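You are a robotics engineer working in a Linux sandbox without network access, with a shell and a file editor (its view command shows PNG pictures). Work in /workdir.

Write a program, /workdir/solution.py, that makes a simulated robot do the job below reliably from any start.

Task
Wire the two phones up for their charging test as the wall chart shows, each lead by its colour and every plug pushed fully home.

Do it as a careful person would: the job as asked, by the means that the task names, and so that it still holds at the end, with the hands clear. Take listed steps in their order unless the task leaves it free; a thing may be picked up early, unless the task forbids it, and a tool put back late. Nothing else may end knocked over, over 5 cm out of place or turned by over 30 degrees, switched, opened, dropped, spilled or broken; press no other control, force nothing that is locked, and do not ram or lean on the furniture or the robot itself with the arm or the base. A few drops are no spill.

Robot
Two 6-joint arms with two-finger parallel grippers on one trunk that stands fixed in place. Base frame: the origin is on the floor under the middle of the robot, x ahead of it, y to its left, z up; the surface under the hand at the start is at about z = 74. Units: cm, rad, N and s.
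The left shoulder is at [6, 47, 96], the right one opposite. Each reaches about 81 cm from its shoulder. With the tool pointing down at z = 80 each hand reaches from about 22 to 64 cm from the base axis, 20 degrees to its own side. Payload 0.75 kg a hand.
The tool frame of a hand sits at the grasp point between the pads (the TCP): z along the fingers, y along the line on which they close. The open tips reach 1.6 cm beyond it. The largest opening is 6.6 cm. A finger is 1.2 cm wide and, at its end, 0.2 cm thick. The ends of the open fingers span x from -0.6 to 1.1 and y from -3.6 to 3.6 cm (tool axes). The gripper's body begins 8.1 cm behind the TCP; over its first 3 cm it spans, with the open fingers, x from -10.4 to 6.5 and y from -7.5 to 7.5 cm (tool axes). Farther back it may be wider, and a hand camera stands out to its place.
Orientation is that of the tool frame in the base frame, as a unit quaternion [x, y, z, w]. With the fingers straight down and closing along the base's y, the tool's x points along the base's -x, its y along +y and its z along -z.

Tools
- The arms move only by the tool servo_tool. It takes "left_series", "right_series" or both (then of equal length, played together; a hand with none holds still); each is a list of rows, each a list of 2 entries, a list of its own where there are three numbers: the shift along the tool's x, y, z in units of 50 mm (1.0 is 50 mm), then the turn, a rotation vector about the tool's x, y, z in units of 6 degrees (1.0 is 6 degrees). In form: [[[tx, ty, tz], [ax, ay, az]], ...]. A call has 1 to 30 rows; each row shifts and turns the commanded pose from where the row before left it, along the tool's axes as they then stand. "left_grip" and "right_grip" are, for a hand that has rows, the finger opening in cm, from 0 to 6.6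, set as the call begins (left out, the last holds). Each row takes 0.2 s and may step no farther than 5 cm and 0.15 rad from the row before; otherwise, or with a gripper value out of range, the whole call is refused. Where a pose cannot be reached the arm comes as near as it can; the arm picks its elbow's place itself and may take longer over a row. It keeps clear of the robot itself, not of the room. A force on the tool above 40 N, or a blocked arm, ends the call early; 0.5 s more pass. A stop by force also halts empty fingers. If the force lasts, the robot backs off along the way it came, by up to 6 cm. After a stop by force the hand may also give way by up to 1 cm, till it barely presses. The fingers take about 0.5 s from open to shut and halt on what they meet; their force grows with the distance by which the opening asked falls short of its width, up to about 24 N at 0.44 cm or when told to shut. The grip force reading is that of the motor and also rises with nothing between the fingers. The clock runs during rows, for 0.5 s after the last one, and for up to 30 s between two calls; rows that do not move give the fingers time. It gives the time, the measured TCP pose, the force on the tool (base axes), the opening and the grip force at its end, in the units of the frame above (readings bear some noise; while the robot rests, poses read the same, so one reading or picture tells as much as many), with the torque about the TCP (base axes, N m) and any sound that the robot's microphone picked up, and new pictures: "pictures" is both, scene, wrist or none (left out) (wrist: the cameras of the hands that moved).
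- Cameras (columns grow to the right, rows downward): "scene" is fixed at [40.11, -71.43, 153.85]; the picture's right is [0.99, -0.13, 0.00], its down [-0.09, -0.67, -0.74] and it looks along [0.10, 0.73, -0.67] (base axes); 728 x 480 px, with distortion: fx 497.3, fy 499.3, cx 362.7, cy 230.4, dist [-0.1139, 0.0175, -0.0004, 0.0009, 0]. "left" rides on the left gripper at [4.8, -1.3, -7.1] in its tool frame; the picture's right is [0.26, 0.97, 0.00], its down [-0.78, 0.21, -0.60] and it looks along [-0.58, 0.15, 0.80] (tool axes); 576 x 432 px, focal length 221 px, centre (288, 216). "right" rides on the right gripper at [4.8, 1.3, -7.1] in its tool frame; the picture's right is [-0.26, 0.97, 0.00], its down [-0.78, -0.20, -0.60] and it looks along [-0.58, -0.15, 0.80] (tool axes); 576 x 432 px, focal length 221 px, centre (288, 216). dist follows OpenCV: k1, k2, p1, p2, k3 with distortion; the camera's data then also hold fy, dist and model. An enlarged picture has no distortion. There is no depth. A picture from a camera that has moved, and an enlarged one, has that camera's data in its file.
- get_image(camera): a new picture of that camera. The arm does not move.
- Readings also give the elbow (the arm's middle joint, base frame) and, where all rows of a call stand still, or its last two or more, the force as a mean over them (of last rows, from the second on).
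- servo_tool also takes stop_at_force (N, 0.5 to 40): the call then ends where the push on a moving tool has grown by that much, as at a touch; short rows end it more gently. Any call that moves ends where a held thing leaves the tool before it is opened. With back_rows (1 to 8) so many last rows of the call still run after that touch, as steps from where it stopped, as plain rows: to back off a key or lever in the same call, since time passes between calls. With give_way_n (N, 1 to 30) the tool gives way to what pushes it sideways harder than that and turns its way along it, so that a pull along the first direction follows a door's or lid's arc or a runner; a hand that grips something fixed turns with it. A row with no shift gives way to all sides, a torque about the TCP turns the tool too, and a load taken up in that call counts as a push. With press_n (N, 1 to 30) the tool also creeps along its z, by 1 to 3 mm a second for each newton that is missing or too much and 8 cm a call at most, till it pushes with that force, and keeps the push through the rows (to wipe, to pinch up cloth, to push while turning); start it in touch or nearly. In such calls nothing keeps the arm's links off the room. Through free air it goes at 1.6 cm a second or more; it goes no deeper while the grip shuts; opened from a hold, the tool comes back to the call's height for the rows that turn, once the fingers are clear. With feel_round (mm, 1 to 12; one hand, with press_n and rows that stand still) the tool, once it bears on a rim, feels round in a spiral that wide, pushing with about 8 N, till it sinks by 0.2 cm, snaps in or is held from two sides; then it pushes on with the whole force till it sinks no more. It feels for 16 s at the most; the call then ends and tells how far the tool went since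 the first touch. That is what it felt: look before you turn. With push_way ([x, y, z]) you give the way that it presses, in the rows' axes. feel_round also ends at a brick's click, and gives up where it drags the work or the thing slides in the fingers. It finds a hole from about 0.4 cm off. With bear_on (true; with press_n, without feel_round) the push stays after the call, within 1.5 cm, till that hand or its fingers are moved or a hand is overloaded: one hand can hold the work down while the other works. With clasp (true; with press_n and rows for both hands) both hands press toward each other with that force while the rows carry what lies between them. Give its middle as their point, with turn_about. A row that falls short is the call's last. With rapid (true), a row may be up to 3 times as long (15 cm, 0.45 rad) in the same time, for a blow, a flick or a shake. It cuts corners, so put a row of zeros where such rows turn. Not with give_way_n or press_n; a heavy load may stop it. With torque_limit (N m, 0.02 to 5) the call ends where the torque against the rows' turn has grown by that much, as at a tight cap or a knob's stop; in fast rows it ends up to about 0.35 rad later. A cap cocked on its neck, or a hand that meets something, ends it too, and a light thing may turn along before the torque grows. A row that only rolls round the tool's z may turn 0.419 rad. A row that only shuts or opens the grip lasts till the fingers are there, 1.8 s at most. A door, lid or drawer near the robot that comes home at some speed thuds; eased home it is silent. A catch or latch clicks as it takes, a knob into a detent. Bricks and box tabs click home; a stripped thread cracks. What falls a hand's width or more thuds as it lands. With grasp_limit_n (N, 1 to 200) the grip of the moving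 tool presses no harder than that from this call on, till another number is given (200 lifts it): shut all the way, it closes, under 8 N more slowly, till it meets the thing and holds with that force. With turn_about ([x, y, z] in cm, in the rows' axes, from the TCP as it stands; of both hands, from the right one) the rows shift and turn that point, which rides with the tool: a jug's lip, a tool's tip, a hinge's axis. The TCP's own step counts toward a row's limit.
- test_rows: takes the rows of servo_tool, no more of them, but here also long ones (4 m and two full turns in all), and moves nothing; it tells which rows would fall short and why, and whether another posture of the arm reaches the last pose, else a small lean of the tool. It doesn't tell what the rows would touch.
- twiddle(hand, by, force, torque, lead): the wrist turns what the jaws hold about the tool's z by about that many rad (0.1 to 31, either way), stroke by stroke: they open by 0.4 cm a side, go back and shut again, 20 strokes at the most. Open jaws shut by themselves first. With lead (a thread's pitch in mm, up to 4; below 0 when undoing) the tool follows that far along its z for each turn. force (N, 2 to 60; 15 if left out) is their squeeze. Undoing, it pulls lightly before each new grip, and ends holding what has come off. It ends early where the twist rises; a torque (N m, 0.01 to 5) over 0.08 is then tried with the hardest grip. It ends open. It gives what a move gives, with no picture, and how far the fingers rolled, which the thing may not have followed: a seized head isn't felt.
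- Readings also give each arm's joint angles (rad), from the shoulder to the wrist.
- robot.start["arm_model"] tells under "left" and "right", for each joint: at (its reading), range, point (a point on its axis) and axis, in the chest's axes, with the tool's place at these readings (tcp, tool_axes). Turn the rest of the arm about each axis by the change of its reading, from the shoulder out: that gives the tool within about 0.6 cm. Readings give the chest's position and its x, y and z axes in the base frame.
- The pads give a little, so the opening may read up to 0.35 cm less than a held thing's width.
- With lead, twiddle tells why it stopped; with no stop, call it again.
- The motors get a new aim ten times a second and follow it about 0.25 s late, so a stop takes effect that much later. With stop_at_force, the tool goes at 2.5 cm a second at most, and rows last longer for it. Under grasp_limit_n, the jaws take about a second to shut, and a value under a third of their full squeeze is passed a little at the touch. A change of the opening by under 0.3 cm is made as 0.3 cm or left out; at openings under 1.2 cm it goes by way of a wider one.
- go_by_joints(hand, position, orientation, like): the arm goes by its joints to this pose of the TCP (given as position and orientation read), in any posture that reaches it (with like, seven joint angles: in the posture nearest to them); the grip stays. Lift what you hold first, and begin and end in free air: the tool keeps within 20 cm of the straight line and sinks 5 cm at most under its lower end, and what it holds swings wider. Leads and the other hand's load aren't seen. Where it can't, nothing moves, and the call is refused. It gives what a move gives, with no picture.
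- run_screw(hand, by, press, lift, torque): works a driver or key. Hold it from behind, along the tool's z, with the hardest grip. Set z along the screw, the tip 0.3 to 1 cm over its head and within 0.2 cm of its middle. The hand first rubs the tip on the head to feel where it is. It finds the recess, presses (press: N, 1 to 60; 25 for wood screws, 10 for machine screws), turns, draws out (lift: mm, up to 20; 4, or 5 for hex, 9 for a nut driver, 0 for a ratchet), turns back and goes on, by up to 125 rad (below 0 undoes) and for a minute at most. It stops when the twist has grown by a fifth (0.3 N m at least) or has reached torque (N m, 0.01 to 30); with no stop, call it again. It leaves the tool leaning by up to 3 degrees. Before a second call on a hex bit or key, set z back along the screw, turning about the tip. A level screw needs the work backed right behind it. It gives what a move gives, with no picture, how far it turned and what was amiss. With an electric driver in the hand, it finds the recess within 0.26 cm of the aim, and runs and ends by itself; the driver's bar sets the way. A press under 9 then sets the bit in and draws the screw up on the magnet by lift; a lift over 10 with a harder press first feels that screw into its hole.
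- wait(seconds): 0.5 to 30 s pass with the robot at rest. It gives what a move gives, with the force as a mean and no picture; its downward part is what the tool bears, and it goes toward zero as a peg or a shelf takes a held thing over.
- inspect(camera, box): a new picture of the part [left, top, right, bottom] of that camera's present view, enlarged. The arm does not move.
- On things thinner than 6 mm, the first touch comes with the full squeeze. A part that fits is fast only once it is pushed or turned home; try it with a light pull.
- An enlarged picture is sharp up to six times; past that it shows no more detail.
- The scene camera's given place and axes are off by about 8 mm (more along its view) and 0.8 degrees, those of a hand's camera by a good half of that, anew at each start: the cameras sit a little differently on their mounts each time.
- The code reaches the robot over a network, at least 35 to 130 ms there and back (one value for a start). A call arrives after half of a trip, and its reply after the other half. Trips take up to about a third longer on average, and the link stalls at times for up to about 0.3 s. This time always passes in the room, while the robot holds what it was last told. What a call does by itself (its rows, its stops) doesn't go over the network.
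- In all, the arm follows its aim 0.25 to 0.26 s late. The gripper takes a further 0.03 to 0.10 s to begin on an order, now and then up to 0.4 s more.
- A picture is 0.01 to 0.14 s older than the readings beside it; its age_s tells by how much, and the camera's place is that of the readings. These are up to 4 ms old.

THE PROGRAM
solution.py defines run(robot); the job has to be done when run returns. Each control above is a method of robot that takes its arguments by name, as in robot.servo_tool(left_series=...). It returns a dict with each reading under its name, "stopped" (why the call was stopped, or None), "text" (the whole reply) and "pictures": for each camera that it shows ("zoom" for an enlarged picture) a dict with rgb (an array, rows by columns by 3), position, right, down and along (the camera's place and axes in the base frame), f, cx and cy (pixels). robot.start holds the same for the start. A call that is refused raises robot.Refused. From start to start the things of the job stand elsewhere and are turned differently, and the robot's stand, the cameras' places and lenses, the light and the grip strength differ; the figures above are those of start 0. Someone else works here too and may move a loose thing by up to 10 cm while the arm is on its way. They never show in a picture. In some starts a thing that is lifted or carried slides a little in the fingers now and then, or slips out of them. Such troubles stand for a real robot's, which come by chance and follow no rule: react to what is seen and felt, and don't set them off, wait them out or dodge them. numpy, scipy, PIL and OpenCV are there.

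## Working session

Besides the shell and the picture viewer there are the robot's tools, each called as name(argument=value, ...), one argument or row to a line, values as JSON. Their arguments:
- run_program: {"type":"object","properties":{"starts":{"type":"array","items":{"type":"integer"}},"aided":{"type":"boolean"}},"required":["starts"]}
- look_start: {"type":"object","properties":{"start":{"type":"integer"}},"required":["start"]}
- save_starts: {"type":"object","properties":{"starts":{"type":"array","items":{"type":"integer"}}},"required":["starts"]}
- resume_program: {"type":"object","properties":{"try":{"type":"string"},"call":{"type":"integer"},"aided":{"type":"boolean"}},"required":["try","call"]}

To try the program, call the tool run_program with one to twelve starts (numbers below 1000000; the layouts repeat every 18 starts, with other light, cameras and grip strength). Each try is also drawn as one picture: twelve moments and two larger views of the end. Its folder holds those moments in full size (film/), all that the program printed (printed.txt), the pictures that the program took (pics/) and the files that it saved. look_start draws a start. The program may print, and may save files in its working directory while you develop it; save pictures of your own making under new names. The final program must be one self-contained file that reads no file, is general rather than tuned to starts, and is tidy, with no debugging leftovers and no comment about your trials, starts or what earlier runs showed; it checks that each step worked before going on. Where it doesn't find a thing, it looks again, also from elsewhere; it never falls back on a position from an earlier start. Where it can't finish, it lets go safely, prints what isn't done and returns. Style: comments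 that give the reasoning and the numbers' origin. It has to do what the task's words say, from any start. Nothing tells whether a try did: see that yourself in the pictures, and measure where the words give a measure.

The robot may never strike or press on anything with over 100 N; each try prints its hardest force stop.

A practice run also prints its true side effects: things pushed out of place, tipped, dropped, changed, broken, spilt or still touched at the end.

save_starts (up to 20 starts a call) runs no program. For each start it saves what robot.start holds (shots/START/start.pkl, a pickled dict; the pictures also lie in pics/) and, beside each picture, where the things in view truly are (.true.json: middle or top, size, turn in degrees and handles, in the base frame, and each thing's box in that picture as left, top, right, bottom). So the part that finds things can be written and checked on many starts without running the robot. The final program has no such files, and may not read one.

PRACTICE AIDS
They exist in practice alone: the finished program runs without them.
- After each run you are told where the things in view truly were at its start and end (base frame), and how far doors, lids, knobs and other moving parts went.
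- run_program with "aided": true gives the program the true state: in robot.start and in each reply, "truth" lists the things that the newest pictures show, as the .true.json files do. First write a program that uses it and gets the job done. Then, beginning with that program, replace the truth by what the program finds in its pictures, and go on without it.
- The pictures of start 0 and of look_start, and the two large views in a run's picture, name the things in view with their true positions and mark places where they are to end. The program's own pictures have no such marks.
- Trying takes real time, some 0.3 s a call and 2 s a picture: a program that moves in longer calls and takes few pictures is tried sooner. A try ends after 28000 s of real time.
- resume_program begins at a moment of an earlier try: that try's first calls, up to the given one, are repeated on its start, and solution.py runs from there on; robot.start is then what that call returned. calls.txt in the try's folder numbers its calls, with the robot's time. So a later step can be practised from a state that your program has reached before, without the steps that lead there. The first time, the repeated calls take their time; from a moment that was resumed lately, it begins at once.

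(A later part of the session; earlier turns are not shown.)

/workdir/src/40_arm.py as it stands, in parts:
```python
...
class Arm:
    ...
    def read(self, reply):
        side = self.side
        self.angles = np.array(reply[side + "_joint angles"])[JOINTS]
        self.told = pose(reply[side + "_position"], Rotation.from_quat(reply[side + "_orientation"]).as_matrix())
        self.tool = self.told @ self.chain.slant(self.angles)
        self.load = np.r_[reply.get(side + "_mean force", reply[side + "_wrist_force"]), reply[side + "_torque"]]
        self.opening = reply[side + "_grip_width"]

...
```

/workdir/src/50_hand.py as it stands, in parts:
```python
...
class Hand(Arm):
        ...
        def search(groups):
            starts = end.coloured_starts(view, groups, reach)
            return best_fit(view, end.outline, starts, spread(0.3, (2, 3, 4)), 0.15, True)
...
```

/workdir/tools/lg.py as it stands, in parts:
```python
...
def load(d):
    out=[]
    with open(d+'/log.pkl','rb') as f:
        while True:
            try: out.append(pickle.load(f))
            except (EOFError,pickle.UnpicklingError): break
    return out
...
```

```bash
cd /workdir && sed -n 275,335p src/50_hand.py; cat exp11.py; cat tools/dev.py; cat /tmp/p2.py; cat tools/rp407d.py
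```

```text
            down = self.load[2] > 8
            if down and above > 1.5:
                raise Setback("something is in the fingers' way")
            if attempt and abs(ahead) < 0.33 and abs(aside) < 0.7 and (abs(above) < leeway or down and above < 0.55):
                break
            goal = shift(z=above + 0.15 if down else 0) @ plug @ grip
            aim = displaced(self.aim, difference(self.tool, goal))
        # The pads will centre the plug and turn it square to them.
        self.held = inverse(grip) @ untwist(twist(grip @ inverse(self.tool) @ plug) * (1, 0, 1, 0, 1, 0))
        if self.load[2] > 9:
            # Fingers that press hard on the mat stick to it as they shut.
            self.move(self.sprung(self.aim, self.load * (1 - 6 / self.load[2])), rest=1)
        if not self.play([], grip=0, rest=5):
            self.play([], grip=0, rest=5)
        end.snagged = self.opening + PAD_GIVE > gauge[1]
        if end.snagged or self.opening + PAD_GIVE < gauge[0]:
            note(self, "opening", self.opening)  #dev
            self.let_go(end)
            raise Setback("a cord is caught in the fingers" if end.snagged else "the fingers have missed the plug")
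        return plug

    def come_over(self, end, plug, grip):
        """Bring the open fingers over this grip on the plug that was seen at `plug`. Gives its pose anew, or None."""
        hover = self.hover(plug @ grip)
        self.rise()
        self.go(shift(z=8) @ hover, hover, rest=2, grip=end.shape.width + 1.8)
        return self.see_plug(end, plug)

    def grasp(self, end, plug, pitch, high=False):
        """Take hold of a loose plug. Gives the pose where it was.

        With a `high` grip the fingers' ends pass over a cord that lies beside it.
        """
        def see(last):
            # A black plug shows poorly between the fingers. The last sight of it then stands.
            seen = self.see_plug(end, last, close=True)
            return last if seen is None else seen
        grip = shift(z=1.2 * CORD_WIDTH * high) @ end.grip(pitch)
        end.fumbles += 1
        plug = self.come_over(end, plug, grip)
        if plug is None:
            raise Setback("the plug is not where it was")
        plug = self.close_on(end, plug, grip, end.shape.gauge, DOWN, see, 0.1 if high else 0.3)
        end.fumbles = 0
        return plug

    def draw_back(self, end, plug, grip):
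        """With this grip on its cord, draw a plug that the fingers cannot take backward, and off the devices."""
        seen = self.come_over(end, plug, grip)
        plug = plug if seen is None else levelled(seen)
        self.close_on(end, plug, grip, CORD_GAUGE, DOWN, lambda last: last)
        self.relax()
        lifted = shift(z=1.2) @ self.aim
        self.move(lifted, pose(-6 * unit(plug[:3, 0] + (0.4, 0, 0))) @ lifted, step=1.0, rest=2)
        self.let_go(end)

    def grasp_at_socket(self, end, depth):
        """Take hold of a plug whose shoulder is at this depth. Set by the socket, the fingers square the plug."""
        def see(_):
            end.device.renew(self.look_at(end.front()), 1.0)
            return end.socket() @ shift(x=depth)
def run(robot):
    robot,job=resume_job(robot,'054_start10815',346)
    left,right=job.hands
    for e in job.ends:
        e.home=(e.colour=='red') or (e.colour,e.device.name) in(('black','supply'),('blue','meter'))
        e.snagged=False; e.fumbles=0
        if e.colour=='red': e.hand=left; e.pitch=52; e.roll=0
        if (e.colour,e.device.name)==('red','meter'): e.hand=right; e.pitch=40; e.roll=15
        if (e.colour,e.device.name)==('black','meter'): e.moves=2
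    job.watcher=left
    note(left,'RESUMED',six(left.tool),six(left.aim),six(right.tool),six(right.aim),left.parked,right.parked)
    job.do(); finish(robot)

# ---- dev only ----
import pickle, sys
np.set_printoptions(precision=2, suppress=True, linewidth=170)
class Log:
    def __init__(self,robot):
        global ROBOT; ROBOT=self
        self.r=robot; self.start=robot.start; self.Refused=robot.Refused
        self.f=open('log.pkl','wb'); self.n=0; self.truth={}
        self._put('start',{},robot.start)
    def _put(self,name,kw,rep):
        d={k:v for k,v in rep.items() if k!='pictures'}
        if rep.get('truth'): self.truth=rep['truth']
        d['pictures']={c:{a:(b if a!='rgb' else cv2.imencode('.png',b)[1]) for a,b in p.items()} for c,p in (rep.get('pictures') or {}).items()}
        for p in (rep.get('pictures') or {}).values(): p['call']=self.n
        pickle.dump((self.n,name,kw,d),self.f); self.f.flush()
    def __getattr__(self,name):
        def call(**kw):
            dump_state(self.n)
            rep=getattr(self.r,name)(**kw); self.n+=1; self._put(name,kw,rep)
            odd=[l for l in rep.get('text','').split('\n') if l and not l.startswith(('left_','right_','chest','clock','left joints','right joints')) and 'times; it has' not in l and name=='servo_tool']
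            odd=[l[:110] for l in odd if not l.startswith('stops so far')]
            if odd and LOGF: print(f'   [{self.n}]',odd,file=LOGF,flush=True)
            return rep
        return call
_vinit=View.__init__
def _vi(self,picture,*a):
    _vinit(self,picture,*a); self.call=picture.get('call',-1)
View.__init__=_vi
def draw(view,outline,where,im=None):
    im=view.rgb.astype('u1').copy() if im is None else im
    if not len(outline.points): return im
    px,nr=normals_in(view,carry(where,outline.points),outline.tangents@where[:3,:3].T)
    ok=view.inside(px)
    if not ok.any(): return im
    off,found=find_edges(view,px[ok],nr[ok],outline.weights[ok],2.5)
    for u,o,f in zip(px[ok],off,found):
        cv2.circle(im,(int(u[0]*16),int(u[1]*16)),18,(0,255,255) if f and abs(o)<1.2 else (255,0,255),-1,cv2.LINE_AA,4)
    return im
_fit=fit_outline
DRAWN={}
def fit_outline(view,outline_of,*a,**k):
    f=_fit(view,outline_of,*a,**k); f.dbg=([view],outline_of); return f
def keep(f,tag=''):
    views,outline_of=f.dbg
    for v in views:
        im=DRAWN[v.call]=draw(v,outline_of(v,f.pose),f.pose,DRAWN.get(v.call)); 
        import os; os.makedirs('dbg',exist_ok=True); cv2.imwrite(f'dbg/{v.call:04d}.jpg',im[...,::-1],[1,92])
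def six(T):
    t=twist(T); return f'{t[:3]} {np.degrees(t[3:]).round(1)}'
def resumed(robot,run):
    """dev: make a resumed robot.start look like a full start"""
    import glob
    first=pickle.load(open(glob.glob(f'/workdir/runs/{run:03d}_*')[0]+'/log.pkl','rb'))[3]
    for p in first['pictures'].values(): p['rgb']=cv2.imdecode(p['rgb'],1)
    now=dict(robot.start); robot=Log(robot); robot.start=first
    arms={h:Arm(robot,h) for h in('left','right')}
    for h,a in arms.items(): a.calibrate(first['pictures'][h]); a.read(now); a.aim=a.tool
    return robot,arms
LOGF=None; ROBOT=None
def note(arm,*a):
    global LOGF
    LOGF=LOGF or open('notes.txt','w')
    print(ROBOT.n if ROBOT else 0,arm.side[0].upper() if arm else '-',*[round(x,2) if isinstance(x,float) else x for x in a],file=LOGF,flush=True)
def finish(robot):
    robot.get_image(camera='scene')

JOB=None; STATEF=None
_jinit=Job.__init__
def _ji(self,robot):
    global JOB
    _jinit(self,robot); JOB=self
Job.__init__=_ji
def dump_state(n,path='states.pkl'):
    global STATEF
    if JOB is None: return
    STATEF=STATEF or open(path,'wb')
    pickle.dump((n,[dict({k:v for k,v in h.__dict__.items() if k not in('robot','chain','reply','twin','devices')},offsets=h.chain.offsets) for h in JOB.hands],
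        [(e.home,e.roll,e.hand and e.hand.side,e.pitch,e.moves,e.snagged) for e in JOB.ends],[(d.pose,d.sure) for d in JOB.devices]),STATEF); STATEF.flush()
def set_state(job,st):
    hs,es,ds=st
    for h,s in zip(job.hands,hs): h.__dict__.update(s); h.chain.offsets=s['offsets']
    for e,o in zip(job.ends,es): e.home,e.roll,side,e.pitch,e.moves,e.snagged=o; e.hand=side and job.hands[side=='right']
    for d,o in zip(job.devices,ds): d.pose,d.sure=o
    job.calibrated=True
def note_sightings(job,sightings):
    pickle.dump([(h.side,d.name,*r) for h,d,*r in sightings],open('sightings.pkl','wb'))
def resume_job(robot,run,call):
    import glob
    d=glob.glob(f'/workdir/runs/{run}')[0]
    first=pickle.load(open(d+'/log.pkl','rb'))[3]
    for p in first['pictures'].values(): p['rgb']=cv2.imdecode(p['rgb'],1)
    now=dict(robot.start); robot=Log(robot); robot.start=first
    job=Job(robot); f=open(d+'/states.pkl','rb')
    while True:
        n,*st=pickle.load(f)
        if n==call: break
    set_state(job,st)
    for h in job.hands: h.read(now)
    return robot,job
def tr(robot,*keys):
    return [(t['name'][:11],t['centre'],t.get('yaw'),t.get('tilt')) for t in robot.truth if any(k in t['name'] for k in keys) and 'lead' not in t['name']]
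def find_held(self,end):
    self.check_opening(end)
    view = self.look_at(carry(self.tool @ self.held, end.shape.box), 0.6)
    middle=shift(x=-end.shape.length / 2)
    guesses = [view.tool @ self.held @ middle @ turn("y", d) @ inverse(middle) for d in (0,-4,4,-8,-12,-16,-20,-24)]
    if not self.fit_held(view, end.outline, end.starts(view, guesses, 0.5), 0.4):
        raise Setback("the plug cannot be made out in the fingers")
    return view
Hand.find_held=find_held
import sys; sys.argv=['x','-']
exec(open('/workdir/tools/t_h4.py').read())
h,end=fresh(); end.home=True
v1,v=getview(555,6.6),getview(556,6.6)
end.device.renew(v1,2.0); end.device.renew(v,0.2)
for z in (0.7,0.8,0.9):
  for d in (-15,-20,-25,-30):
    for lean in (0,):
      g=end.socket()@shift(z=z)@turn('y',d)
      fit=fit_outline(v,end.outline_at_socket,g,spread((0.4,0.06,0.06),(3,6,6)),0.25,True)
      print(z,d,six(inverse(end.socket())@fit.pose),round(fit.share,2))
fit=fit_outline(v,end.outline,g,spread(0.4,(5,8,8)),0.25,True); print('free',six(inverse(end.socket())@fit.pose),round(fit.share,2))
```

```bash
cd /workdir && cat src/10_geom.py src/38_bench.py
```

```text
"""Wire two phones up for their charging test.

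The wall chart asks for four leads: black from the supply's MINUS to the
meter's, red from PLUS to PLUS, white from OUT A to the white phone and blue
from OUT B to the blue phone. The supply stays switched off.

1. The hand cameras find the supply, the meter and the phones' holder. Seeing
   them from several sides also tells by how much the arms' joints read wrong.
2. A view from above finds the loose plugs and picks the one to go in next,
   so that no cord gets linked with another or hung over a loose plug.
3. A hand takes that plug, measures how it sits in the fingers, slides its tip
   into the socket and pushes till it snaps. The meter is light, so the other
   hand holds it down.
4. At the end each plug is looked at closely, and pushed home again if need be.

A step that does not work puts its plug down; then all is looked at anew.
"""

import copy
import itertools

import cv2
import numpy as np
from scipy.ndimage import gaussian_filter1d
from scipy.optimize import least_squares
from scipy.spatial import ConvexHull
from scipy.spatial.transform import Rotation

# ---------------------------------------------------------------------------
# Poses: 4 x 4 matrices, lengths in cm.
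# ---------------------------------------------------------------------------


def pose(position=(0, 0, 0), axes=None):
    matrix = np.eye(4)
    matrix[:3, 3] = position
    if axes is not None:
        matrix[:3, :3] = axes
    return matrix


def shift(x=0.0, y=0.0, z=0.0):
    return pose((x, y, z))


def turn(axis, degrees):
    return pose(axes=Rotation.from_euler(axis, degrees, degrees=True).as_matrix())


def inverse(matrix):
    axes = matrix[:3, :3].T
    return pose(-axes @ matrix[:3, 3], axes)


def carry(matrix, points):
    return np.asarray(points, float) @ matrix[:3, :3].T + matrix[:3, 3]


def carry_all(matrices, points):
    """A list of points as each of many poses carries it."""
    return points @ np.swapaxes(matrices[..., :3, :3], -1, -2) + matrices[..., None, :3, 3]


def twist(matrix):
    """A small pose as six numbers: its shift and its rotation vector."""
    return np.r_[matrix[:3, 3], Rotation.from_matrix(matrix[:3, :3]).as_rotvec()]


def untwist(six):
    return pose(six[:3], Rotation.from_rotvec(six[3:]).as_matrix())


def heading(matrix):
    """Direction of a frame's x axis seen from above, in degrees."""
    return float(np.degrees(np.arctan2(matrix[1, 0], matrix[0, 0])))


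def upright(x, y, z, degrees):
    return shift(x, y, z) @ turn("z", degrees)


def levelled(matrix):
    return upright(*matrix[:3, 3], heading(matrix))


def turned(where, step, count, axis="z", about=(0, 0, 0)):
    """A pose, and then the same turned about one of its axes by up to `count` steps (degrees) to either side."""
    return [where @ pose(about) @ turn(axis, k * step) @ pose(np.negative(about))
            for k in sorted(range(-count, count + 1), key=abs)]


def nearest(points, others):
    """For each point, how far off the nearest of the others is, seen from above."""
    return np.linalg.norm(points[..., None, :2] - others[:, :2], axis=-1).min(-1)


def hand_axes(pitch):
    """Tool axes with the fingers pointing along +x, `pitch` degrees downward."""
    return turn("y", 90.0 + pitch)


def unit(vectors):
    return vectors / (np.linalg.norm(vectors, axis=-1, keepdims=True) + 1e-12)


def spots(xs, ys, zs):
    """All points with one of these x, one of these y and one of these z."""
    return np.stack(np.meshgrid(xs, ys, zs), -1).reshape(-1, 3).astype(float)


def spread(cm, degrees):
    """Standard deviations of a pose along and about its own axes."""
    return np.r_[np.broadcast_to(cm, 3), np.radians(np.broadcast_to(degrees, 3))]




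# ---------------------------------------------------------------------------
# The devices and the leads' ends.
# ---------------------------------------------------------------------------


class Setback(Exception):
    """A step did not work; the text says which."""


class Miss(Setback):
    """One try at a socket did not work; another can be made with the same grip."""


class Device:
    """A device, with the pose at which it was last seen."""

    def __init__(self, name):
        self.name, self.pose = name, None
        self.sure = False  # it has been seen since anything last went amiss
        self.ends = []

    def level(self):
        self.pose = upright(*self.pose[:2, 3], TABLE, heading(self.pose))

    def edges(self, *plugs):
        """Gives outline_of(view, pose): what the fingers, its own plugs and these (shape, pose) do not hide."""
        plugs += tuple((end.shape, end.socket()) for end in self.ends if end.home)

        def outline_of(view, where):
            outline = DEVICE_OUTLINES[self.name]
            points = carry(where, outline.points)
            # A printed stroke has to be three pixels wide to show two edges.
            hidden = (outline.parts == "print") & (view.f / np.linalg.norm(points - view.eye, axis=1) < 22)
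            hidden |= view.behind_fingers(points, 0.04)
            for shape, place in plugs:
                for solid in (*shape.solids.values(), shape.cord()):
                    hidden |= view.behind(points, solid, place, 0.08)
            return outline[~hidden]
        return outline_of

    def spot(self, view):
        """Seek the device all over a whole picture. True if it is found."""
        edges = self.edges()
        # The supply's front is narrow, so its colours tell little of how it is turned.
        guesses = turned(rough_device(view, self.name), *((6, 4) if self.name == "supply" else (4, 3)))
        # The distance is the least sure, so the fit is begun from several.
        starts = [slide_outline(view, edges, guesses, 2.1, 0.3, [depth]) for depth in (0, -1.5, 1.5, -3, 3, 4.5)]
        fit = max((fit_outline(view, edges, start, spread(1.5, (4, 4, 5)), 0.5) for start in starts),
                  key=lambda fit: fit.share)
        keep(fit); note(None, "spot", self.name, six(fit.pose), fit.share, fit.count)  #dev
        found = fit.share > 0.58 and fit.count > 65
        if found:
            self.pose, self.sure = fit.pose, True
        return found

    def renew(self, view, reach, *plugs):
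        """Measure the pose anew in a close view; it is known to `reach` cm. True if the view shows enough for that."""
        edges = self.edges(*plugs)
        trust = spread(reach, (0.3 + reach / 3, 0.3 + reach / 3, 0.5 + 1.5 * reach))

        def search(span):
            guesses = turned(self.pose, 3, span > 1.5)
            start = slide_outline(view, edges, guesses, span, span / 10, np.linspace(-span, span, 5))
            return fit_outline(view, edges, self.pose, trust, max(0.15, span / 4), start=start)
        near, far = search(reach / 3), search(reach)
        # Where little of it shows, a wide search can take one line for another, so it has to do clearly better.
        fit = far if far.share > near.share + 0.04 else near
        keep(fit); self.fit = (round(fit.share, 2), fit.count)  #dev
        if fit.share > 0.55 and fit.count >= 8:
            self.pose = fit.pose
            return True
        if fit.in_view > 30 or reach > 1.5:
            note(None, "socket lost", fit.share, fit.count)  #dev
            raise Setback("the device is not where it was")
        return False


class End:
    """One end of a lead, and the socket that the wall chart gives it."""

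    def __init__(self, colour, shape, device, label):
        self.colour, self.shape, self.device, self.label = colour, shape, device, label
        device.ends.append(self)
        self.place = shift(0, *SOCKETS[device.name][label])
        self.partner = None  # the lead's other end
        self.after = None  # an end that has to go in before this one
        self.wing = 1 if shape is BANANA else -1  # its lead hangs to the left of the meter's middle, or to the right
        self.roll = 0  # degrees: a round pin goes in at any roll, which frees the hand to lean sideways
        self.hand, self.pitch = None, None  # how it was put in
        self.tried = []  # the pitch of each try at that
        self.home = False
        self.snagged = False  # the last grip on it caught another cord as well
        self.fumbles = 0  # grips in a row that did not take
        self.moves, self.setbacks = 0, 0
        self.trouble = "it was not tried"

    def __str__(self):
        return f"{self.colour} {self.shape.name} plug into {self.device.name} {self.label}"

    def socket(self):
        """The plug's pose when it is home."""
        return self.device.pose @ self.place @ turn("x", self.roll)

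    def spans(self, where):
        """Is this pose, from left to right, between the lead's two sockets?"""
        return (where - self.socket())[1, 3] * (where - self.partner.socket())[1, 3] < 0

    def front(self):
        """The part of the device's front round the socket."""
        return carry(self.device.pose @ self.place, spots(0, (-8, 8), (-3.8, 3.0)))

    def outline(self, view, where):
        """The plug's edges that can be seen past the fingers."""
        outline = self.shape.outline(view, where, PLUG_WEIGHTS[self.colour])
        points = carry(where, outline.points)
        # A black plug has no edge to show where a black finger is behind it.
        return outline[~(view.over_fingers(points) if self.colour == "black" else view.behind_fingers(points, 0.03))]

    def outline_at_socket(self, view, where):
        """Without the shoulder, which is lost against a socket of the plug's own colour."""
        outline = self.outline(view, where)
        return outline if self.shape is WIDE else outline[outline.points[:, 0] < -0.5]

    def starts(self, view, guesses, reach):
        """Poses to fit the plug from: the likeliest guess, and where sliding the guesses by up to `reach` cm leads."""
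        yield guesses[0]
        for choice in (guesses[:1], guesses):
            for outline_of in (self.outline, lambda *where: self.outline(*where) + self.shape.rim):
                # A glossy top can be lighter or darker than what is behind it, so edges of any kind count.
                yield slide_outline(view, outline_of, choice, reach, reach / 12, (-0.4, 0, 0.4), any_colour=True)

    def coloured_starts(self, view, groups, reach):
        """The starts for each group of guesses, less those that lie on a plug of another colour."""
        colours = colour_maps(view)
        spine = spots(np.linspace(-1.6 - self.shape.length, -0.3, 24), (-0.1, 0, 0.1), 0)
        for start in itertools.chain(*(self.starts(view, group, reach) for group in groups)):
            pixels = view.pixels(carry(start, spine))[None]
            shares = {colour: sample(colours[colour], pixels).mean() for colour in PLUG_WEIGHTS}
            # Gloss or a cord across it can hide the colour of two thirds of a plug, and deep shade all of it.
            if shares[self.colour] > 0.2 or max(shares.values()) < 0.4:
                yield start
        painted = view.painted(colours[self.colour], PLUG_WEIGHTS[self.colour])
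        yield slide_outline(painted, self.outline, groups[0], reach, 0.12)

    def right_way_round(self, view, fit):
        """This fit of the lying plug, or the one turned end for end if that is the likelier.

        The body looks the same from both ends, and a bright tip can pass for the sleeve; but the sleeve has a cord.
        """
        tint, tail = colour_maps(view)[self.colour] * open_view(view), shift(x=-self.shape.length - self.shape.SLEEVE)
        cords = carry_all(np.array(turned(tail, 5, 6)), spots(-np.linspace(0.3, 1.3, 8), 0, 0))

        def merit(fit):
            pixels = view.pixels(carry(fit.pose, cords))
            return fit.share + 0.3 * np.mean(sample(tint, pixels) * view.inside(pixels), axis=1).max()
        reverse = fit.pose @ shift(x=-self.shape.length) @ turn("z", 180)
        return max(fit, fit_outline(view, self.outline, reverse, spread(0.7, (3, 3, 8)), 0.3), key=merit)

    def fit_lying(self, view, middle, roll):
        """Fit the plug at about this roll, from the rough pose of its body's middle, whose heading may be reversed."""
        ways = [[guess @ shift(x=self.shape.length / 2) @ turn("x", roll)
                 for guess in turned(middle @ turn("z", degrees), 7, 3)] for degrees in (0, 180)]
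        starts = (slide_outline(view, self.outline, guesses, reach, reach / 10, (-1, 0, 1))
                  for reach in (0.7, 1.5) for guesses in ways)
        trust = spread(0.7, (10 if roll else 3, 3, 8))
        return self.right_way_round(view, best_fit(view, self.outline, starts, trust, 0.3))

    def roll_for(self, where):
        """By how many degrees the hand should roll to take the plug that lies at this pose.

        The pads square it if they are within 20 degrees of its sides. Past 28 degrees a finger would meet the table.
        """
        roll = Rotation.from_matrix(where[:3, :3]).as_euler("ZYX", degrees=True)[2]
        if self.shape.round:
            roll = (roll + 45) % 90 - 45
        return np.clip(roll, -28, 28) if abs(roll) > 8 else 0

    def grip(self, pitch):
        """The tool's pose in the plug's frame: finger ends level with its underside, well behind the shoulder."""
        axes = hand_axes(pitch)
        corner = np.array([0.85 - self.shape.length, 0, -self.shape.height / 2])
        return pose(corner - carry(axes, FINGER_NEAR), axes[:3, :3])
```

```bash
cd /workdir && python3 - <<'PY'
import glob,re
for d in sorted(glob.glob('runs/0[3-5]*')):
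    try: L=open(d+'/notes.txt').read().split('\n')
    except: continue
    for i,l in enumerate(L):
        if re.search(r' push (17|18.5|20|22) ',l) and 'True' not in l:
            nxt=L[i+1] if i+1<len(L) else ''
            if ' push ' in nxt or ' tip ' in nxt[:14] : continue
            print(d,l[:150],'|',nxt[:60])
PY
sed -n 1,304p src/40_arm.py | grep -n "sound" 
```

```text
runs/030_start9 507 L push 18.5 [ 1.32 -0.01  0.05] [-17.54   0.4    0.49] slid 0.07 |    [508] ['heard: snap']
runs/032_start10 236 R push 17 [1.48 0.12 0.14] [-14.66   1.07  -1.21] slid -0.01 |    [237] ['heard: snap']
runs/032_start6 303 L push 17 [1.19 0.02 0.04] [-12.77  -1.33  -0.26] slid 0.05 |    [304] ['heard: snap']
runs/033_start14 231 L push 17 [ 1.39  0.04 -0.04] [-15.64   0.76   1.52] slid 0.05 |    [232] ['heard: snap']
runs/033_start2 385 L push 17 [ 1.48 -0.04 -0.  ] [-12.09  -2.54  -4.  ] slid 0.0 |    [386] ['heard: snap']
runs/033_start5 323 L push 17 [ 1.66 -0.04  0.07] [-16.84   0.98   1.68] slid 0.12 | 334 L loose black banana [44.75 37.21 74.5 ] [ 0.2  0.2 30.5
runs/034_start111 282 L push 17 [ 1.81 -0.   -0.02] [-15.29  -0.22   1.55] slid 0.0 | 289 L loose black banana [38.77 27.18 73.96] [ 8.6 -1.9  0.3
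runs/034_start133 425 R push 20 [0.83 0.05 0.14] [-22.26  -2.47   2.18] slid 0.03 | 436 R loose blue wide USB [ 37.99 -10.6   74.62] [ 0.2 -2.5 
runs/034_start140 232 L push 22 [ 1.44 -0.02  0.04] [-19.28  -0.77  -0.94] slid 0.03 | 232 L MISS the plug does not go in
runs/034_start140 343 L push 17 [1.65 0.01 0.1 ] [-15.43  -0.98   2.48] slid 0.03 | 353 L loose black banana [39.49 24.8  73.8 ] [  0.7  -0.9 -5
runs/036_start34 485 R push 17 [0.5  0.09 0.12] [-15.33   0.78  -0.03] slid 0.04 | 487 R held change [-0.17  0.01 -0.01] [0.1 0.4 0.2] 0.96 47 
runs/036_start34 487 R push 18.5 [0.54 0.07 0.13] [-15.42   1.21   1.07] slid 0.05 | 489 R held change [-0.13  0.01 -0.01] [0.1 0.7 0.3] 0.96 51 
runs/036_start34 489 R push 20 [0.55 0.1  0.19] [-16.82   1.16   0.44] slid 0.08 | 491 R held change [-0.23  0.01 -0.02] [0.1 1.  0.6] 0.88 51 
runs/036_start34 491 R push 22 [0.59 0.07 0.24] [-14.22   2.89  -1.87] slid 0.4 | 498 R loose white small USB [ 44.17 -30.02  74.62] [  1.7   
runs/037_start47 168 R push 20 [0.39 0.   0.04] [-15.74   0.4    0.12] slid 0.32 | 170 R held change [ 0.01 -0.   -0.  ] [-0.   0.3  0.2] 0.71 
runs/037_start47 170 R push 22 [ 0.58 -0.3   0.45] [-9.33  0.91 -3.23] slid 0.86 | 170 R MISS the plug does not go in
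runs/038_start47 132 R push 22 [0.76 0.09 0.23] [-23.1   -0.98   1.91] slid 0.05 | 132 R MISS the plug does not go in
runs/039_start518 333 L push 20 [ 1.36 -0.01  0.01] [-16.88   0.54   1.05] slid 0.04 |    [334] ['heard: snap']
runs/042_start39 247 L push 17 [ 1.64  0.08 -0.27] [-10.41  -1.25  -2.61] slid 0.04 | 254 L loose black banana [42.04 23.66 73.54] [  4.    0.7 -1
runs/042_start520 215 L push 22 [ 1.34  0.02 -0.  ] [-19.6   -1.04  -0.09] slid 0.09 | 215 L MISS the plug does not go in
runs/042_start601 631 R push 17 [ 0.78  0.07 -0.02] [-16.01   0.89   2.01] slid 0.01 | 639 R loose white small USB [ 40.11 -39.35  74.76] [  0.9  -
runs/042_start604 480 L push 18.5 [ 1.38  0.01 -0.  ] [-15.58  -3.48  -0.25] slid 0.1 |    [481] ['heard: snap']
runs/042_start604 581 L push 20 [ 1.41  0.06 -0.07] [-17.86  -2.66   0.83] slid 0.05 |    [582] ['heard: snap']
runs/042_start604 808 R push 17 [0.58 0.   0.14] [-12.97   1.59   0.13] slid 0.04 |    [809] ['heard: snap']
runs/043_start1802 358 L push 20 [ 1.23 -0.03 -0.06] [-18.58  -3.7    0.12] slid 0.03 |    [359] ['stopped in row 4 (left hand): the arm was blocked
runs/043_start1802 360 L push 22 [ 1.23 -0.02 -0.07] [ 1.29 -3.    0.69] slid 0.03 | 360 L MISS the plug does not go in
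runs/043_start1808 367 L push 20 [ 1.35  0.06 -0.06] [-17.26  -0.01   1.05] slid 0.03 |    [368] ['heard: snap']
runs/044_start2701 241 L push 17 [ 1.73  0.04 -0.03] [-20.06   1.45   2.81] slid 0.06 | 254 L loose black banana [35.76 30.44 74.45] [ 1.1 -0.1 61.6
runs/044_start2706 300 L push 17 [ 1.66  0.09 -0.5 ] [-15.19  -0.52   0.92] slid 0.05 | 308 R loose blue wide USB [ 44.19 -16.3   74.68] [ -1.6   4.
runs/045_start3604 163 L push 18.5 [ 1.47  0.08 -0.15] [-15.64  -0.09   1.57] slid 0.02 |    [164] ['heard: snap']
runs/045_start3609 513 L push 17 [ 1.86  0.   -0.14] [-17.64  -0.52   1.72] slid 0.04 | 520 L SEATED blue wide USB plug into meter OUT B [0.02 0.05 
runs/045_start3616 260 L push 20 [ 1.29 -0.01 -0.12] [-17.93  -0.46   0.37] slid 0.08 |    [261] ['heard: snap']
runs/057_start12602 456 R push 17 [0.47 0.04 0.18] [-13.81   0.56   2.1 ] slid 0.0 | 458 R held change [0.13 0.01 0.  ] [-0.  -0.2 -0.2] 0.29 15 
runs/057_start12606 699 L push 22 [ 1.06  0.11 -0.16] [-20.76  -0.52   1.57] slid 0.07 | 699 L MISS 
runs/057_start12606 732 L push 22 [ 1.16  0.1  -0.16] [-22.6    0.16   2.77] slid 0.04 | 732 L MISS 
runs/057_start12606 777 L push 22 [ 1.1   0.15 -0.13] [-19.4   -0.8    0.85] slid 0.06 | 777 L MISS 
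runs/057_start12606 853 L push 22 [ 0.96  0.02 -0.07] [-21.14  -0.99   1.83] slid 0.01 | 853 L MISS 
runs/057_start12606 884 L push 18.5 [ 1.4   0.02 -0.19] [-14.1   -1.21  -1.04] slid 0.03 |    [885] ['heard: snap']
runs/057_start12607 383 R push 17 [0.88 0.04 0.07] [-16.36   0.39   1.8 ] slid 0.02 | 393 R loose blue small USB [ 43.29 -21.71  74.14] [ -1.4   1
runs/058_start12610 443 R push 18.5 [ 0.59 -0.01  0.07] [-13.29   1.33   0.47] slid 0.03 | 451 R loose white small USB [ 45.63 -42.14  74.76] [  0.4  -
runs/058_start12617 267 L push 22 [ 1.39  0.04 -0.15] [-18.96  -0.05   0.19] slid 0.05 | 267 L MISS 
136:        self.sounds = []
180:            self.sounds += [text for text in reply["text"].splitlines() if text.startswith("heard")]
```

```bash
cd /workdir && cat src/40_arm.py
```

```text
# ---------------------------------------------------------------------------
# The arms.
# ---------------------------------------------------------------------------

JOINTS = [0, 1, 3, 4, 5, 6]  # the third of the seven readings belongs to no joint
STRAIGHT_ELBOW = 0.2  # its reading where the arm model reaches farthest; the joint's stop is just past that
BENT = np.array([0.8, 0.3, 1.5, 0.0, 1.4, 0.8])  # a posture with the hand pointing down before the trunk
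FULL_OPEN = 6.6
STILL = [[0.0, 0.0, 0.0], [0.0, 0.0, 0.0]]
# N m per rad: force readings against the joints' lag, with the tool held fast.
STIFFNESS = np.array([77.0, 210.0, 160.0, 50.0, 95.0, 12.0])
# Friction leaves a joint 5 to 15 mrad behind its command. A run-up of three
# times that is sure to take up the lag from one side.
RUN_UP = np.array([0.02, 0.045, 0.045, 0.02, 0.025, 0.025])


def camera_pose(picture):
    axes = np.column_stack([picture["right"], picture["down"], picture["along"]])
    return pose(picture["position"], Rotation.from_matrix(axes).as_matrix())


class Chain:
    """An arm's kinematics, from robot.start["arm_model"]."""

    def __init__(self, start, side):
        model = start["arm_model"][side]
        chest = pose(start["chest position"], np.transpose(start["chest axes"]))
        self.at = np.array(model["at"])[JOINTS]
        self.limits = np.array(model["range"])[JOINTS]
        self.points = carry(chest, model["point"])[JOINTS]
        self.axes = unit(np.array(model["axis"])[JOINTS] @ chest[:3, :3].T)
        self.tool = chest @ pose(model["tcp"], Rotation.from_matrix(np.transpose(model["tool_axes"])).as_matrix())
        self.offsets = np.zeros(6)  # how far each joint is truly turned beyond its reading

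    def forward(self, angles):
        """The tool's pose at these joint readings, and how it shifts and turns (base axes) with each joint."""
        turns = Rotation.from_rotvec(self.axes * (angles + self.offsets - self.at)[:, None]).as_matrix()
        moved, points, axes = np.eye(4), [], []
        for point, axis, matrix in zip(self.points, self.axes, turns):
            points.append(carry(moved, point))
            axes.append(moved[:3, :3] @ axis)
            moved = moved @ pose(point - matrix @ point, matrix)
        tool = moved @ self.tool
        return tool, np.vstack([np.cross(axes, tool[:3, 3] - np.array(points)).T, np.transpose(axes)])

    def slant(self, angles):
        """The tool's true pose in the frame that the robot tells for it, which knows nothing of the offsets."""
        return inverse(self.forward(angles - self.offsets)[0]) @ self.forward(angles)[0]

    def solve(self, target, angles):
        """Joint angles near `angles` that give the target with the elbow on its bent side, or None."""
        scale = np.array([1, 1, 1, 20, 20, 20.0])  # a radian counts like the hand's length
        for _ in range(40):
            tool, rates = self.forward(angles)
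            miss = difference(tool, target) * scale
            if np.abs(miss).max() < 0.005:
                return angles
            rates = rates * scale[:, None]
            step = np.linalg.solve(rates.T @ rates + 0.02 * np.eye(6), rates.T @ miss)
            angles = angles + step * min(1.0, 0.3 / np.abs(step).max())
            angles[2] = max(angles[2], STRAIGHT_ELBOW + 0.02)
        return None

    def posture(self, target, near):
        """Joint angles for the target with the wrist bent as at the start, or None.

        The same pose can be had with the forearm spun half round and the
        wrist bent the other way. Keeping to one of the two, the wrist never
        has to pass through straight, where the arm cannot follow.
        """
        angles = self.solve(target, near)
        if angles is None:
            return None
        if angles[4] < 0:
            angles = angles * (1, 1, 1, 1, -1, 1) + (0, 0, 0, np.pi, 0, np.pi)
        return self.solve(target, (angles + np.pi) % (2 * np.pi) - np.pi)

    def ease(self, angles):
        """1 well off the joints' limits, the stretched elbow and the straight wrist; 0 or less at them."""
        if angles is None:
            return 0.0
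        room = np.minimum(angles - self.limits[:, 0], self.limits[:, 1] - angles).min()
        return min(1.0, (room - 0.05) / 0.25, (angles[2] - 0.3) / 0.5, (angles[4] - 0.1) / 0.3)

    def glide(self, start, end, step):
        """Poses between two postures: the TCP goes straight, and the wrist's joints turn evenly."""
        first, last = (self.forward(angles)[0][:3, 3] for angles in (start, end))
        count = int(np.ceil(max(np.linalg.norm(last - first) / step, np.abs(end - start).max() / 0.16)))
        freedom = np.array([1, 1, 1, 0.02, 0.02, 0])
        poses = []
        for share in np.arange(1, count) / max(count, 1):
            angles = start + share * (end - start)
            for _ in range(3):
                tool, rates = self.forward(angles)
                rates = rates[:3] * freedom
                miss = first + share * (last - first) - tool[:3, 3]
                angles = angles + freedom * (rates.T @ np.linalg.solve(rates @ rates.T + np.eye(3), miss))
            poses.append(self.forward(angles)[0])
        return poses


def difference(start, end):
    """Shift and turn from one pose to another, in base axes."""
    return np.r_[end[:3, 3] - start[:3, 3], Rotation.from_matrix(end[:3, :3] @ start[:3, :3].T).as_rotvec()]


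def displaced(start, six):
    return pose(start[:3, 3] + six[:3], Rotation.from_rotvec(six[3:]).as_matrix() @ start[:3, :3])


def route(start, targets, step, angle=0.14):
    """Poses on the straight ways from target to target, at most `step` cm and `angle` rad apart."""
    poses = [start]
    for target in targets:
        last, way = poses[-1], difference(poses[-1], target)
        count = int(np.ceil(max(np.linalg.norm(way[:3]) / step, np.linalg.norm(way[3:]) / angle, 1)))
        poses += [displaced(last, way * (k + 1) / count) for k in range(count)]
    return poses[1:]


class Arm:
    """One arm with its camera.

    `tool` is the measured pose and `aim` the commanded one, both set right for
    the joints' offsets. `told` and `sent` are the same as the robot has them.
    """

    def __init__(self, robot, side):
        self.robot, self.side = robot, side
        self.chain = Chain(robot.start, side)
        self.read(robot.start)
        self.assume(self.tool)
        self.told_mount = inverse(self.told) @ camera_pose(robot.start["pictures"][side])
        self.mount = self.told_mount
        self.twin = None  # the other arm
        self.sounds = []
        self.stop = None  # why the last move that ended early did so

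    def read(self, reply):
        side = self.side
        self.angles = np.array(reply[side + "_joint angles"])[JOINTS]
        self.told = pose(reply[side + "_position"], Rotation.from_quat(reply[side + "_orientation"]).as_matrix())
        self.tool = self.told @ self.chain.slant(self.angles)
        self.load = np.r_[reply.get(side + "_mean force", reply[side + "_wrist_force"]), reply[side + "_torque"]]
        self.opening = reply[side + "_grip_width"]

    def assume(self, aim):
        """Take this pose, close to the tool's, to be the commanded one."""
        self.aim, self.sent = aim, aim @ inverse(self.chain.slant(self.angles))

    def set_offsets(self, offsets):
        self.chain.offsets = offsets
        slant = self.chain.slant(self.angles)
        self.tool, self.aim = self.told @ slant, self.sent @ slant

    def as_told(self, poses):
        """A run of true poses as they have to be commanded."""
        angles = self.angles
        for target in poses:
            solved = self.chain.solve(target, angles)
            angles = angles if solved is None else solved
            yield target @ inverse(self.chain.slant(angles))

    def play(self, poses, grip=None, rest=0):
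        """Command these poses, and then `rest` rows that stand still. True if it ran to its end."""
        rows, last = [], self.sent
        for target in route(last, self.as_told(poses), 4.8, 0.148):
            step = twist(inverse(last) @ target)
            rows.append([(step[:3] / 5.0).tolist(), (np.degrees(step[3:]) / 6.0).tolist()])
            last = target
        rows += [STILL] * rest
        options = {} if grip is None else {self.side + "_grip": float(grip)}
        for first in range(0, len(rows), 30):
            try:
                reply = self.robot.servo_tool(**{self.side + "_series": rows[first:first + 30]}, **options)
            except self.robot.Refused as refusal:
                raise Setback(f"a move was refused ({refusal})") from refusal
            self.read(reply)
            self.twin.read(reply)
            self.sounds += [text for text in reply["text"].splitlines() if text.startswith("heard")]
            if reply["stopped"] or "out of reach" in reply["text"]:
                self.stop = reply["stopped"] or "out of reach"
                # A stop makes both arms forget their aims.
                for arm in (self, self.twin) if reply["stopped"] else (self,):
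                    arm.assume(arm.tool)
                return False
        self.aim, self.sent = [self.aim, *poses][-1], last
        # In free air the tool stays within 3 cm of its aim. If not, the reckoning of the aim has slipped.
        if np.linalg.norm(self.load[:3]) < 7 and np.linalg.norm(difference(self.tool, self.aim)[:3]) > 3.0:
            pulling = self.sprung(self.tool, -self.load)
            if np.linalg.norm(difference(pulling, self.aim)[:3]) > 3.0:
                note(self, "RESYNC", difference(pulling, self.aim)[:3])  #dev
                self.assume(pulling)
        return True

    def move(self, *targets, step=1.5, **options):
        """Short straight moves, `step` cm a row."""
        return self.play(route(self.aim, targets, step), **options)

    def travel(self, *targets, step=3.5, **options):
        """Long moves through free air, in which the hand may turn a lot."""
        poses, angles = [], self.chain.solve(self.aim, self.angles)
        for target in targets:
            goal = self.chain.posture(target, self.angles if angles is None else angles)
            if angles is None or goal is None:
                poses += route((poses or [self.aim])[-1], [target], step)
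            else:
                poses += self.chain.glide(angles, goal, step) + [target]
            angles = goal
        return self.play(poses, **options)

    def fold(self, target):
        """Go by the joints to this pose in free air. Under rows, a straight elbow may bend backward to its stop."""
        angles = self.chain.posture(target, BENT)
        told = target @ inverse(self.chain.slant(angles))
        try:
            reply = self.robot.go_by_joints(hand=self.side, position=told[:3, 3].tolist(),
                                            orientation=Rotation.from_matrix(told[:3, :3]).as_quat().tolist(),
                                            like=np.insert(angles, 2, 0.0).tolist())
        except self.robot.Refused as refusal:
            raise Setback(f"a move was refused ({refusal})") from refusal
        self.read(reply)
        self.twin.read(reply)
        self.assume(self.tool if reply["stopped"] else target)

    def joints_for(self, target):
        angles = self.chain.solve(target, self.angles)
        if angles is None:
            raise Setback("the place is out of reach")
        return angles

    def arrive(self, aim, way, distance):
        """Come to `aim` along the direction `way`, from `distance` cm before it.

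        Each joint comes briskly and always from the same side. Its lag is then
        the same each time, to a millimetre at the tool, and so an error that
        was seen after one arrival can be taken off the next aim. Joints that
        the way itself hardly turns get a run-up, which is over by halfway.
        """
        angles = self.joints_for(aim)
        travel = np.linalg.solve(self.chain.forward(angles)[1], np.r_[way * distance, 0, 0, 0])
        extra = np.sign(travel + 0.002) * np.maximum(RUN_UP - 0.6 * np.abs(travel), 0)
        poses = [self.chain.forward(angles - travel * left - extra * run_up)[0]
                 for left, run_up in ((1, 1), (1, 1), (0.8, 0.5), (0.6, 0.1), (0.4, 0), (0.2, 0))]
        return self.move(*poses, aim, step=2.5, rest=3)

    def sprung(self, aim, wrench):
        """The aim at which the soft joints press with `wrench` (N, N m) more than at `aim`.

        A plain step ahead would press mostly along the arm, not along the step.
        """
        angles = self.chain.solve(aim, self.angles)
        if angles is None:
            raise Setback("the place is out of reach")
        torques = self.chain.forward(self.angles)[1].T @ (wrench * (0.01, 0.01, 0.01, 1, 1, 1))
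        return self.chain.forward(angles + torques / STIFFNESS)[0]

    def wrench(self, point, force):
        """A force at a point, as force and torque about the TCP."""
        return np.r_[force, np.cross(point - self.tool[:3, 3], force) / 100.0]

    def relax(self):
        """Stop pressing, so that the hand does not spring when it comes free."""
        for _ in range(3):
            if np.linalg.norm(self.load[:3]) > 5:
                self.move(self.sprung(self.aim, self.load), rest=2)

    def view_of(self, picture):
        told = camera_pose(picture) @ inverse(self.told_mount)
        return View(picture, told @ self.chain.slant(self.angles), self.mount, self.opening)

    def look(self):
        return self.view_of(self.robot.get_image(camera=self.side)["pictures"][self.side])

    def look_at(self, points, margin=0.0):
        """An enlarged picture that holds these points, and `margin` cm round them."""
        whole = self.robot.start["pictures"][self.side]
        view = View(whole, self.tool, self.mount, self.opening)
        points = np.reshape(points, (-1, 3))
        pixels = view.pixels(points)
        border = margin * view.f / np.linalg.norm(points - view.eye, axis=1).min()
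        zoom = np.clip(np.min(view.size / (np.ptp(pixels, axis=0) + 2 * border + 1)), 1.0, 6.0)
        if zoom < 1.1:
            return self.look()
        half = np.ceil(view.size[0] / zoom / 8) * np.array([4, 3])
        middle = np.round(np.clip((pixels.min(0) + pixels.max(0)) / 2, half, view.size - half))
        box = [int(value) for value in np.r_[middle - half, middle + half]]
        return self.view_of(self.robot.inspect(camera=self.side, box=box)["pictures"]["zoom"])

    def find_mount(self, picture):
        """Find where the camera truly sits, from the fingers in its picture."""
        view = View(picture, np.eye(4), self.told_mount, self.opening)
        outline = finger_outline(self.opening)
        # The mount is off by some millimetres: try shifts of up to 1.3 cm, then fit.
        steps = np.arange(-1.3, 1.31, 0.1)
        shifts = np.stack(np.meshgrid(steps, steps, steps[::2]), -1).reshape(-1, 1, 3)
        pixels, normals = normals_in(view, outline.points + shifts, outline.tangents)
        level = np.log(cv2.GaussianBlur(view.rgb.mean(2), (0, 0), 1.5) + 10)
        contrast = sample(level, pixels + 2.5 * normals) - sample(level, pixels - 2.5 * normals)
        best = pose(shifts[np.clip(contrast, -0.5, 0.5).sum(1).argmax(), 0])
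        fit = fit_outline(view, lambda *_: outline, best, spread(0.5, 0.35), 0.25)
        self.mount = inverse(fit.pose) @ self.told_mount
```

```bash
cd /workdir && cat > /tmp/sil.py <<'PY'
import pickle,glob,sys
for run,call in (('033_start5',323),('034_start111',282),('042_start39',247),('044_start2701',241),('044_start2706',300),('045_start3609',513),('042_start601',631),('057_start12607',383),('058_start12610',443)):
    try: f=open(f'runs/{run}/log.pkl','rb')
    except Exception as e: print(run,'nolog'); continue
    out=[]
    while True:
        try: n,name,kw,d=pickle.load(f)
        except EOFError: break
        if call-26<n<call+6 and 'heard' in d.get('text',''):
            out.append((n,name,[l for l in d['text'].split('\n') if 'heard' in l]))
        if n>call+6: break
    print(run,call,out)
PY
python3 /tmp/sil.py; for p in "057_start12607 383" "058_start12610 443" "044_start2706 300" "045_start3609 513"; do set -- $p; echo == $p; awk -v c=$2 '$1>c-22 && $1<=c && /push|SWEEP/' runs/$1/notes.txt | cut -c1-130; done
```

```text
033_start5 323 []
034_start111 282 []
042_start39 247 []
044_start2701 241 []
044_start2706 300 []
045_start3609 513 []
042_start601 631 []
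057_start12607 383 []
058_start12610 443 []
== 057_start12607 383
367 R SWEEP 0 [ 0.9  -0.45] [0.14 0.16 0.04] [-8.39 -3.81  3.7 ]
369 R push 7 [0.25 0.06 0.03] [-5.23  3.09 -0.07] slid 0.01
371 R push 10 [0.37 0.05 0.06] [-8.49  4.2  -0.04] slid 0.03
373 R push 11.5 [0.47 0.04 0.05] [-9.94  1.49  0.97] slid 0.0
375 R push 13 [0.67 0.02 0.03] [-7.14  1.7  -0.81] slid 0.02
377 R push 14 [0.84 0.01 0.02] [-8.88  3.92 -0.41] slid 0.01
379 R push 15 [0.86 0.03 0.03] [-13.97  -0.3    0.9 ] slid 0.02
381 R push 16 [0.85 0.01 0.06] [-15.35  -0.13   1.29] slid 0.05
383 R push 17 [0.88 0.04 0.07] [-16.36   0.39   1.8 ] slid 0.02
== 058_start12610 443
425 R SWEEP 0 [ 0.33 -0.95] [ 0.25 -0.    0.16] [-6.09 -1.32  3.16]
427 R push 7 [0.3  0.03 0.13] [-8.02 -0.2   2.52] slid 0.01
429 R push 10 [0.4  0.01 0.12] [-7.14  0.6   0.03] slid -0.0
431 R push 11.5 [0.42 0.01 0.1 ] [-12.    -0.45   1.77] slid 0.01
433 R push 13 [0.47 0.02 0.07] [-13.94  -1.19   2.24] slid -0.01
435 R push 14 [ 0.48 -0.    0.08] [-13.86  -0.38   2.82] slid 0.01
437 R push 15 [ 0.49 -0.    0.08] [-12.5    1.06   1.53] slid 0.03
439 R push 16 [0.51 0.01 0.05] [-15.61  -0.46   0.18] slid 0.03
441 R push 17 [ 0.51 -0.    0.08] [-16.8    0.57   0.62] slid 0.03
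443 R push 18.5 [ 0.59 -0.01  0.07] [-13.29   1.33   0.47] slid 0.03
== 044_start2706 300
284 L SWEEP 0 [-0.6 -0.8] [ 0.56  0.02 -0.1 ] [-1.92  0.31  0.07]
286 L push 7 [ 0.74  0.03 -0.34] [-1.84 -1.33 -1.28] slid 0.03
288 L push 10 [ 0.92  0.05 -0.45] [-4.22 -1.88 -1.75] slid 0.01
290 L push 11.5 [ 1.25  0.07 -0.53] [-2.52 -2.82 -3.5 ] slid 0.02
292 L push 13 [ 1.5   0.11 -0.48] [-5.26 -2.49 -2.86] slid 0.02
294 L push 14 [ 1.53  0.08 -0.52] [-9.59 -1.59 -0.92] slid 0.04
296 L push 15 [ 1.58  0.07 -0.53] [-12.25  -0.64   0.58] slid 0.04
298 L push 16 [ 1.62  0.08 -0.53] [-13.43  -1.23   0.8 ] slid 0.05
300 L push 17 [ 1.66  0.09 -0.5 ] [-15.19  -0.52   0.92] slid 0.05
== 045_start3609 513
497 L SWEEP 0 [-0.67 -0.75] [ 0.49  0.02 -0.1 ] [-2.   -0.52 -1.26]
499 L push 7 [ 0.9  -0.03 -0.11] [-1.56 -1.47  0.17] slid -0.0
501 L push 10 [ 1.15  0.01 -0.14] [-3.39 -2.33 -3.36] slid 0.0
503 L push 11.5 [ 1.31 -0.   -0.13] [-5.67 -3.05 -2.43] slid -0.03
505 L push 13 [ 1.53  0.02 -0.14] [-9.8  -0.5   0.34] slid -0.0
507 L push 14 [ 1.68  0.   -0.16] [-6.87 -2.32 -2.03] slid -0.0
509 L push 15 [ 1.87 -0.01 -0.15] [-9.81 -1.71 -1.88] slid 0.01
511 L push 16 [ 1.87 -0.01 -0.12] [-15.9   -1.17   1.73] slid 0.03
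513 L push 17 [ 1.86  0.   -0.14] [-17.64  -0.52   1.72] slid 0.04
```

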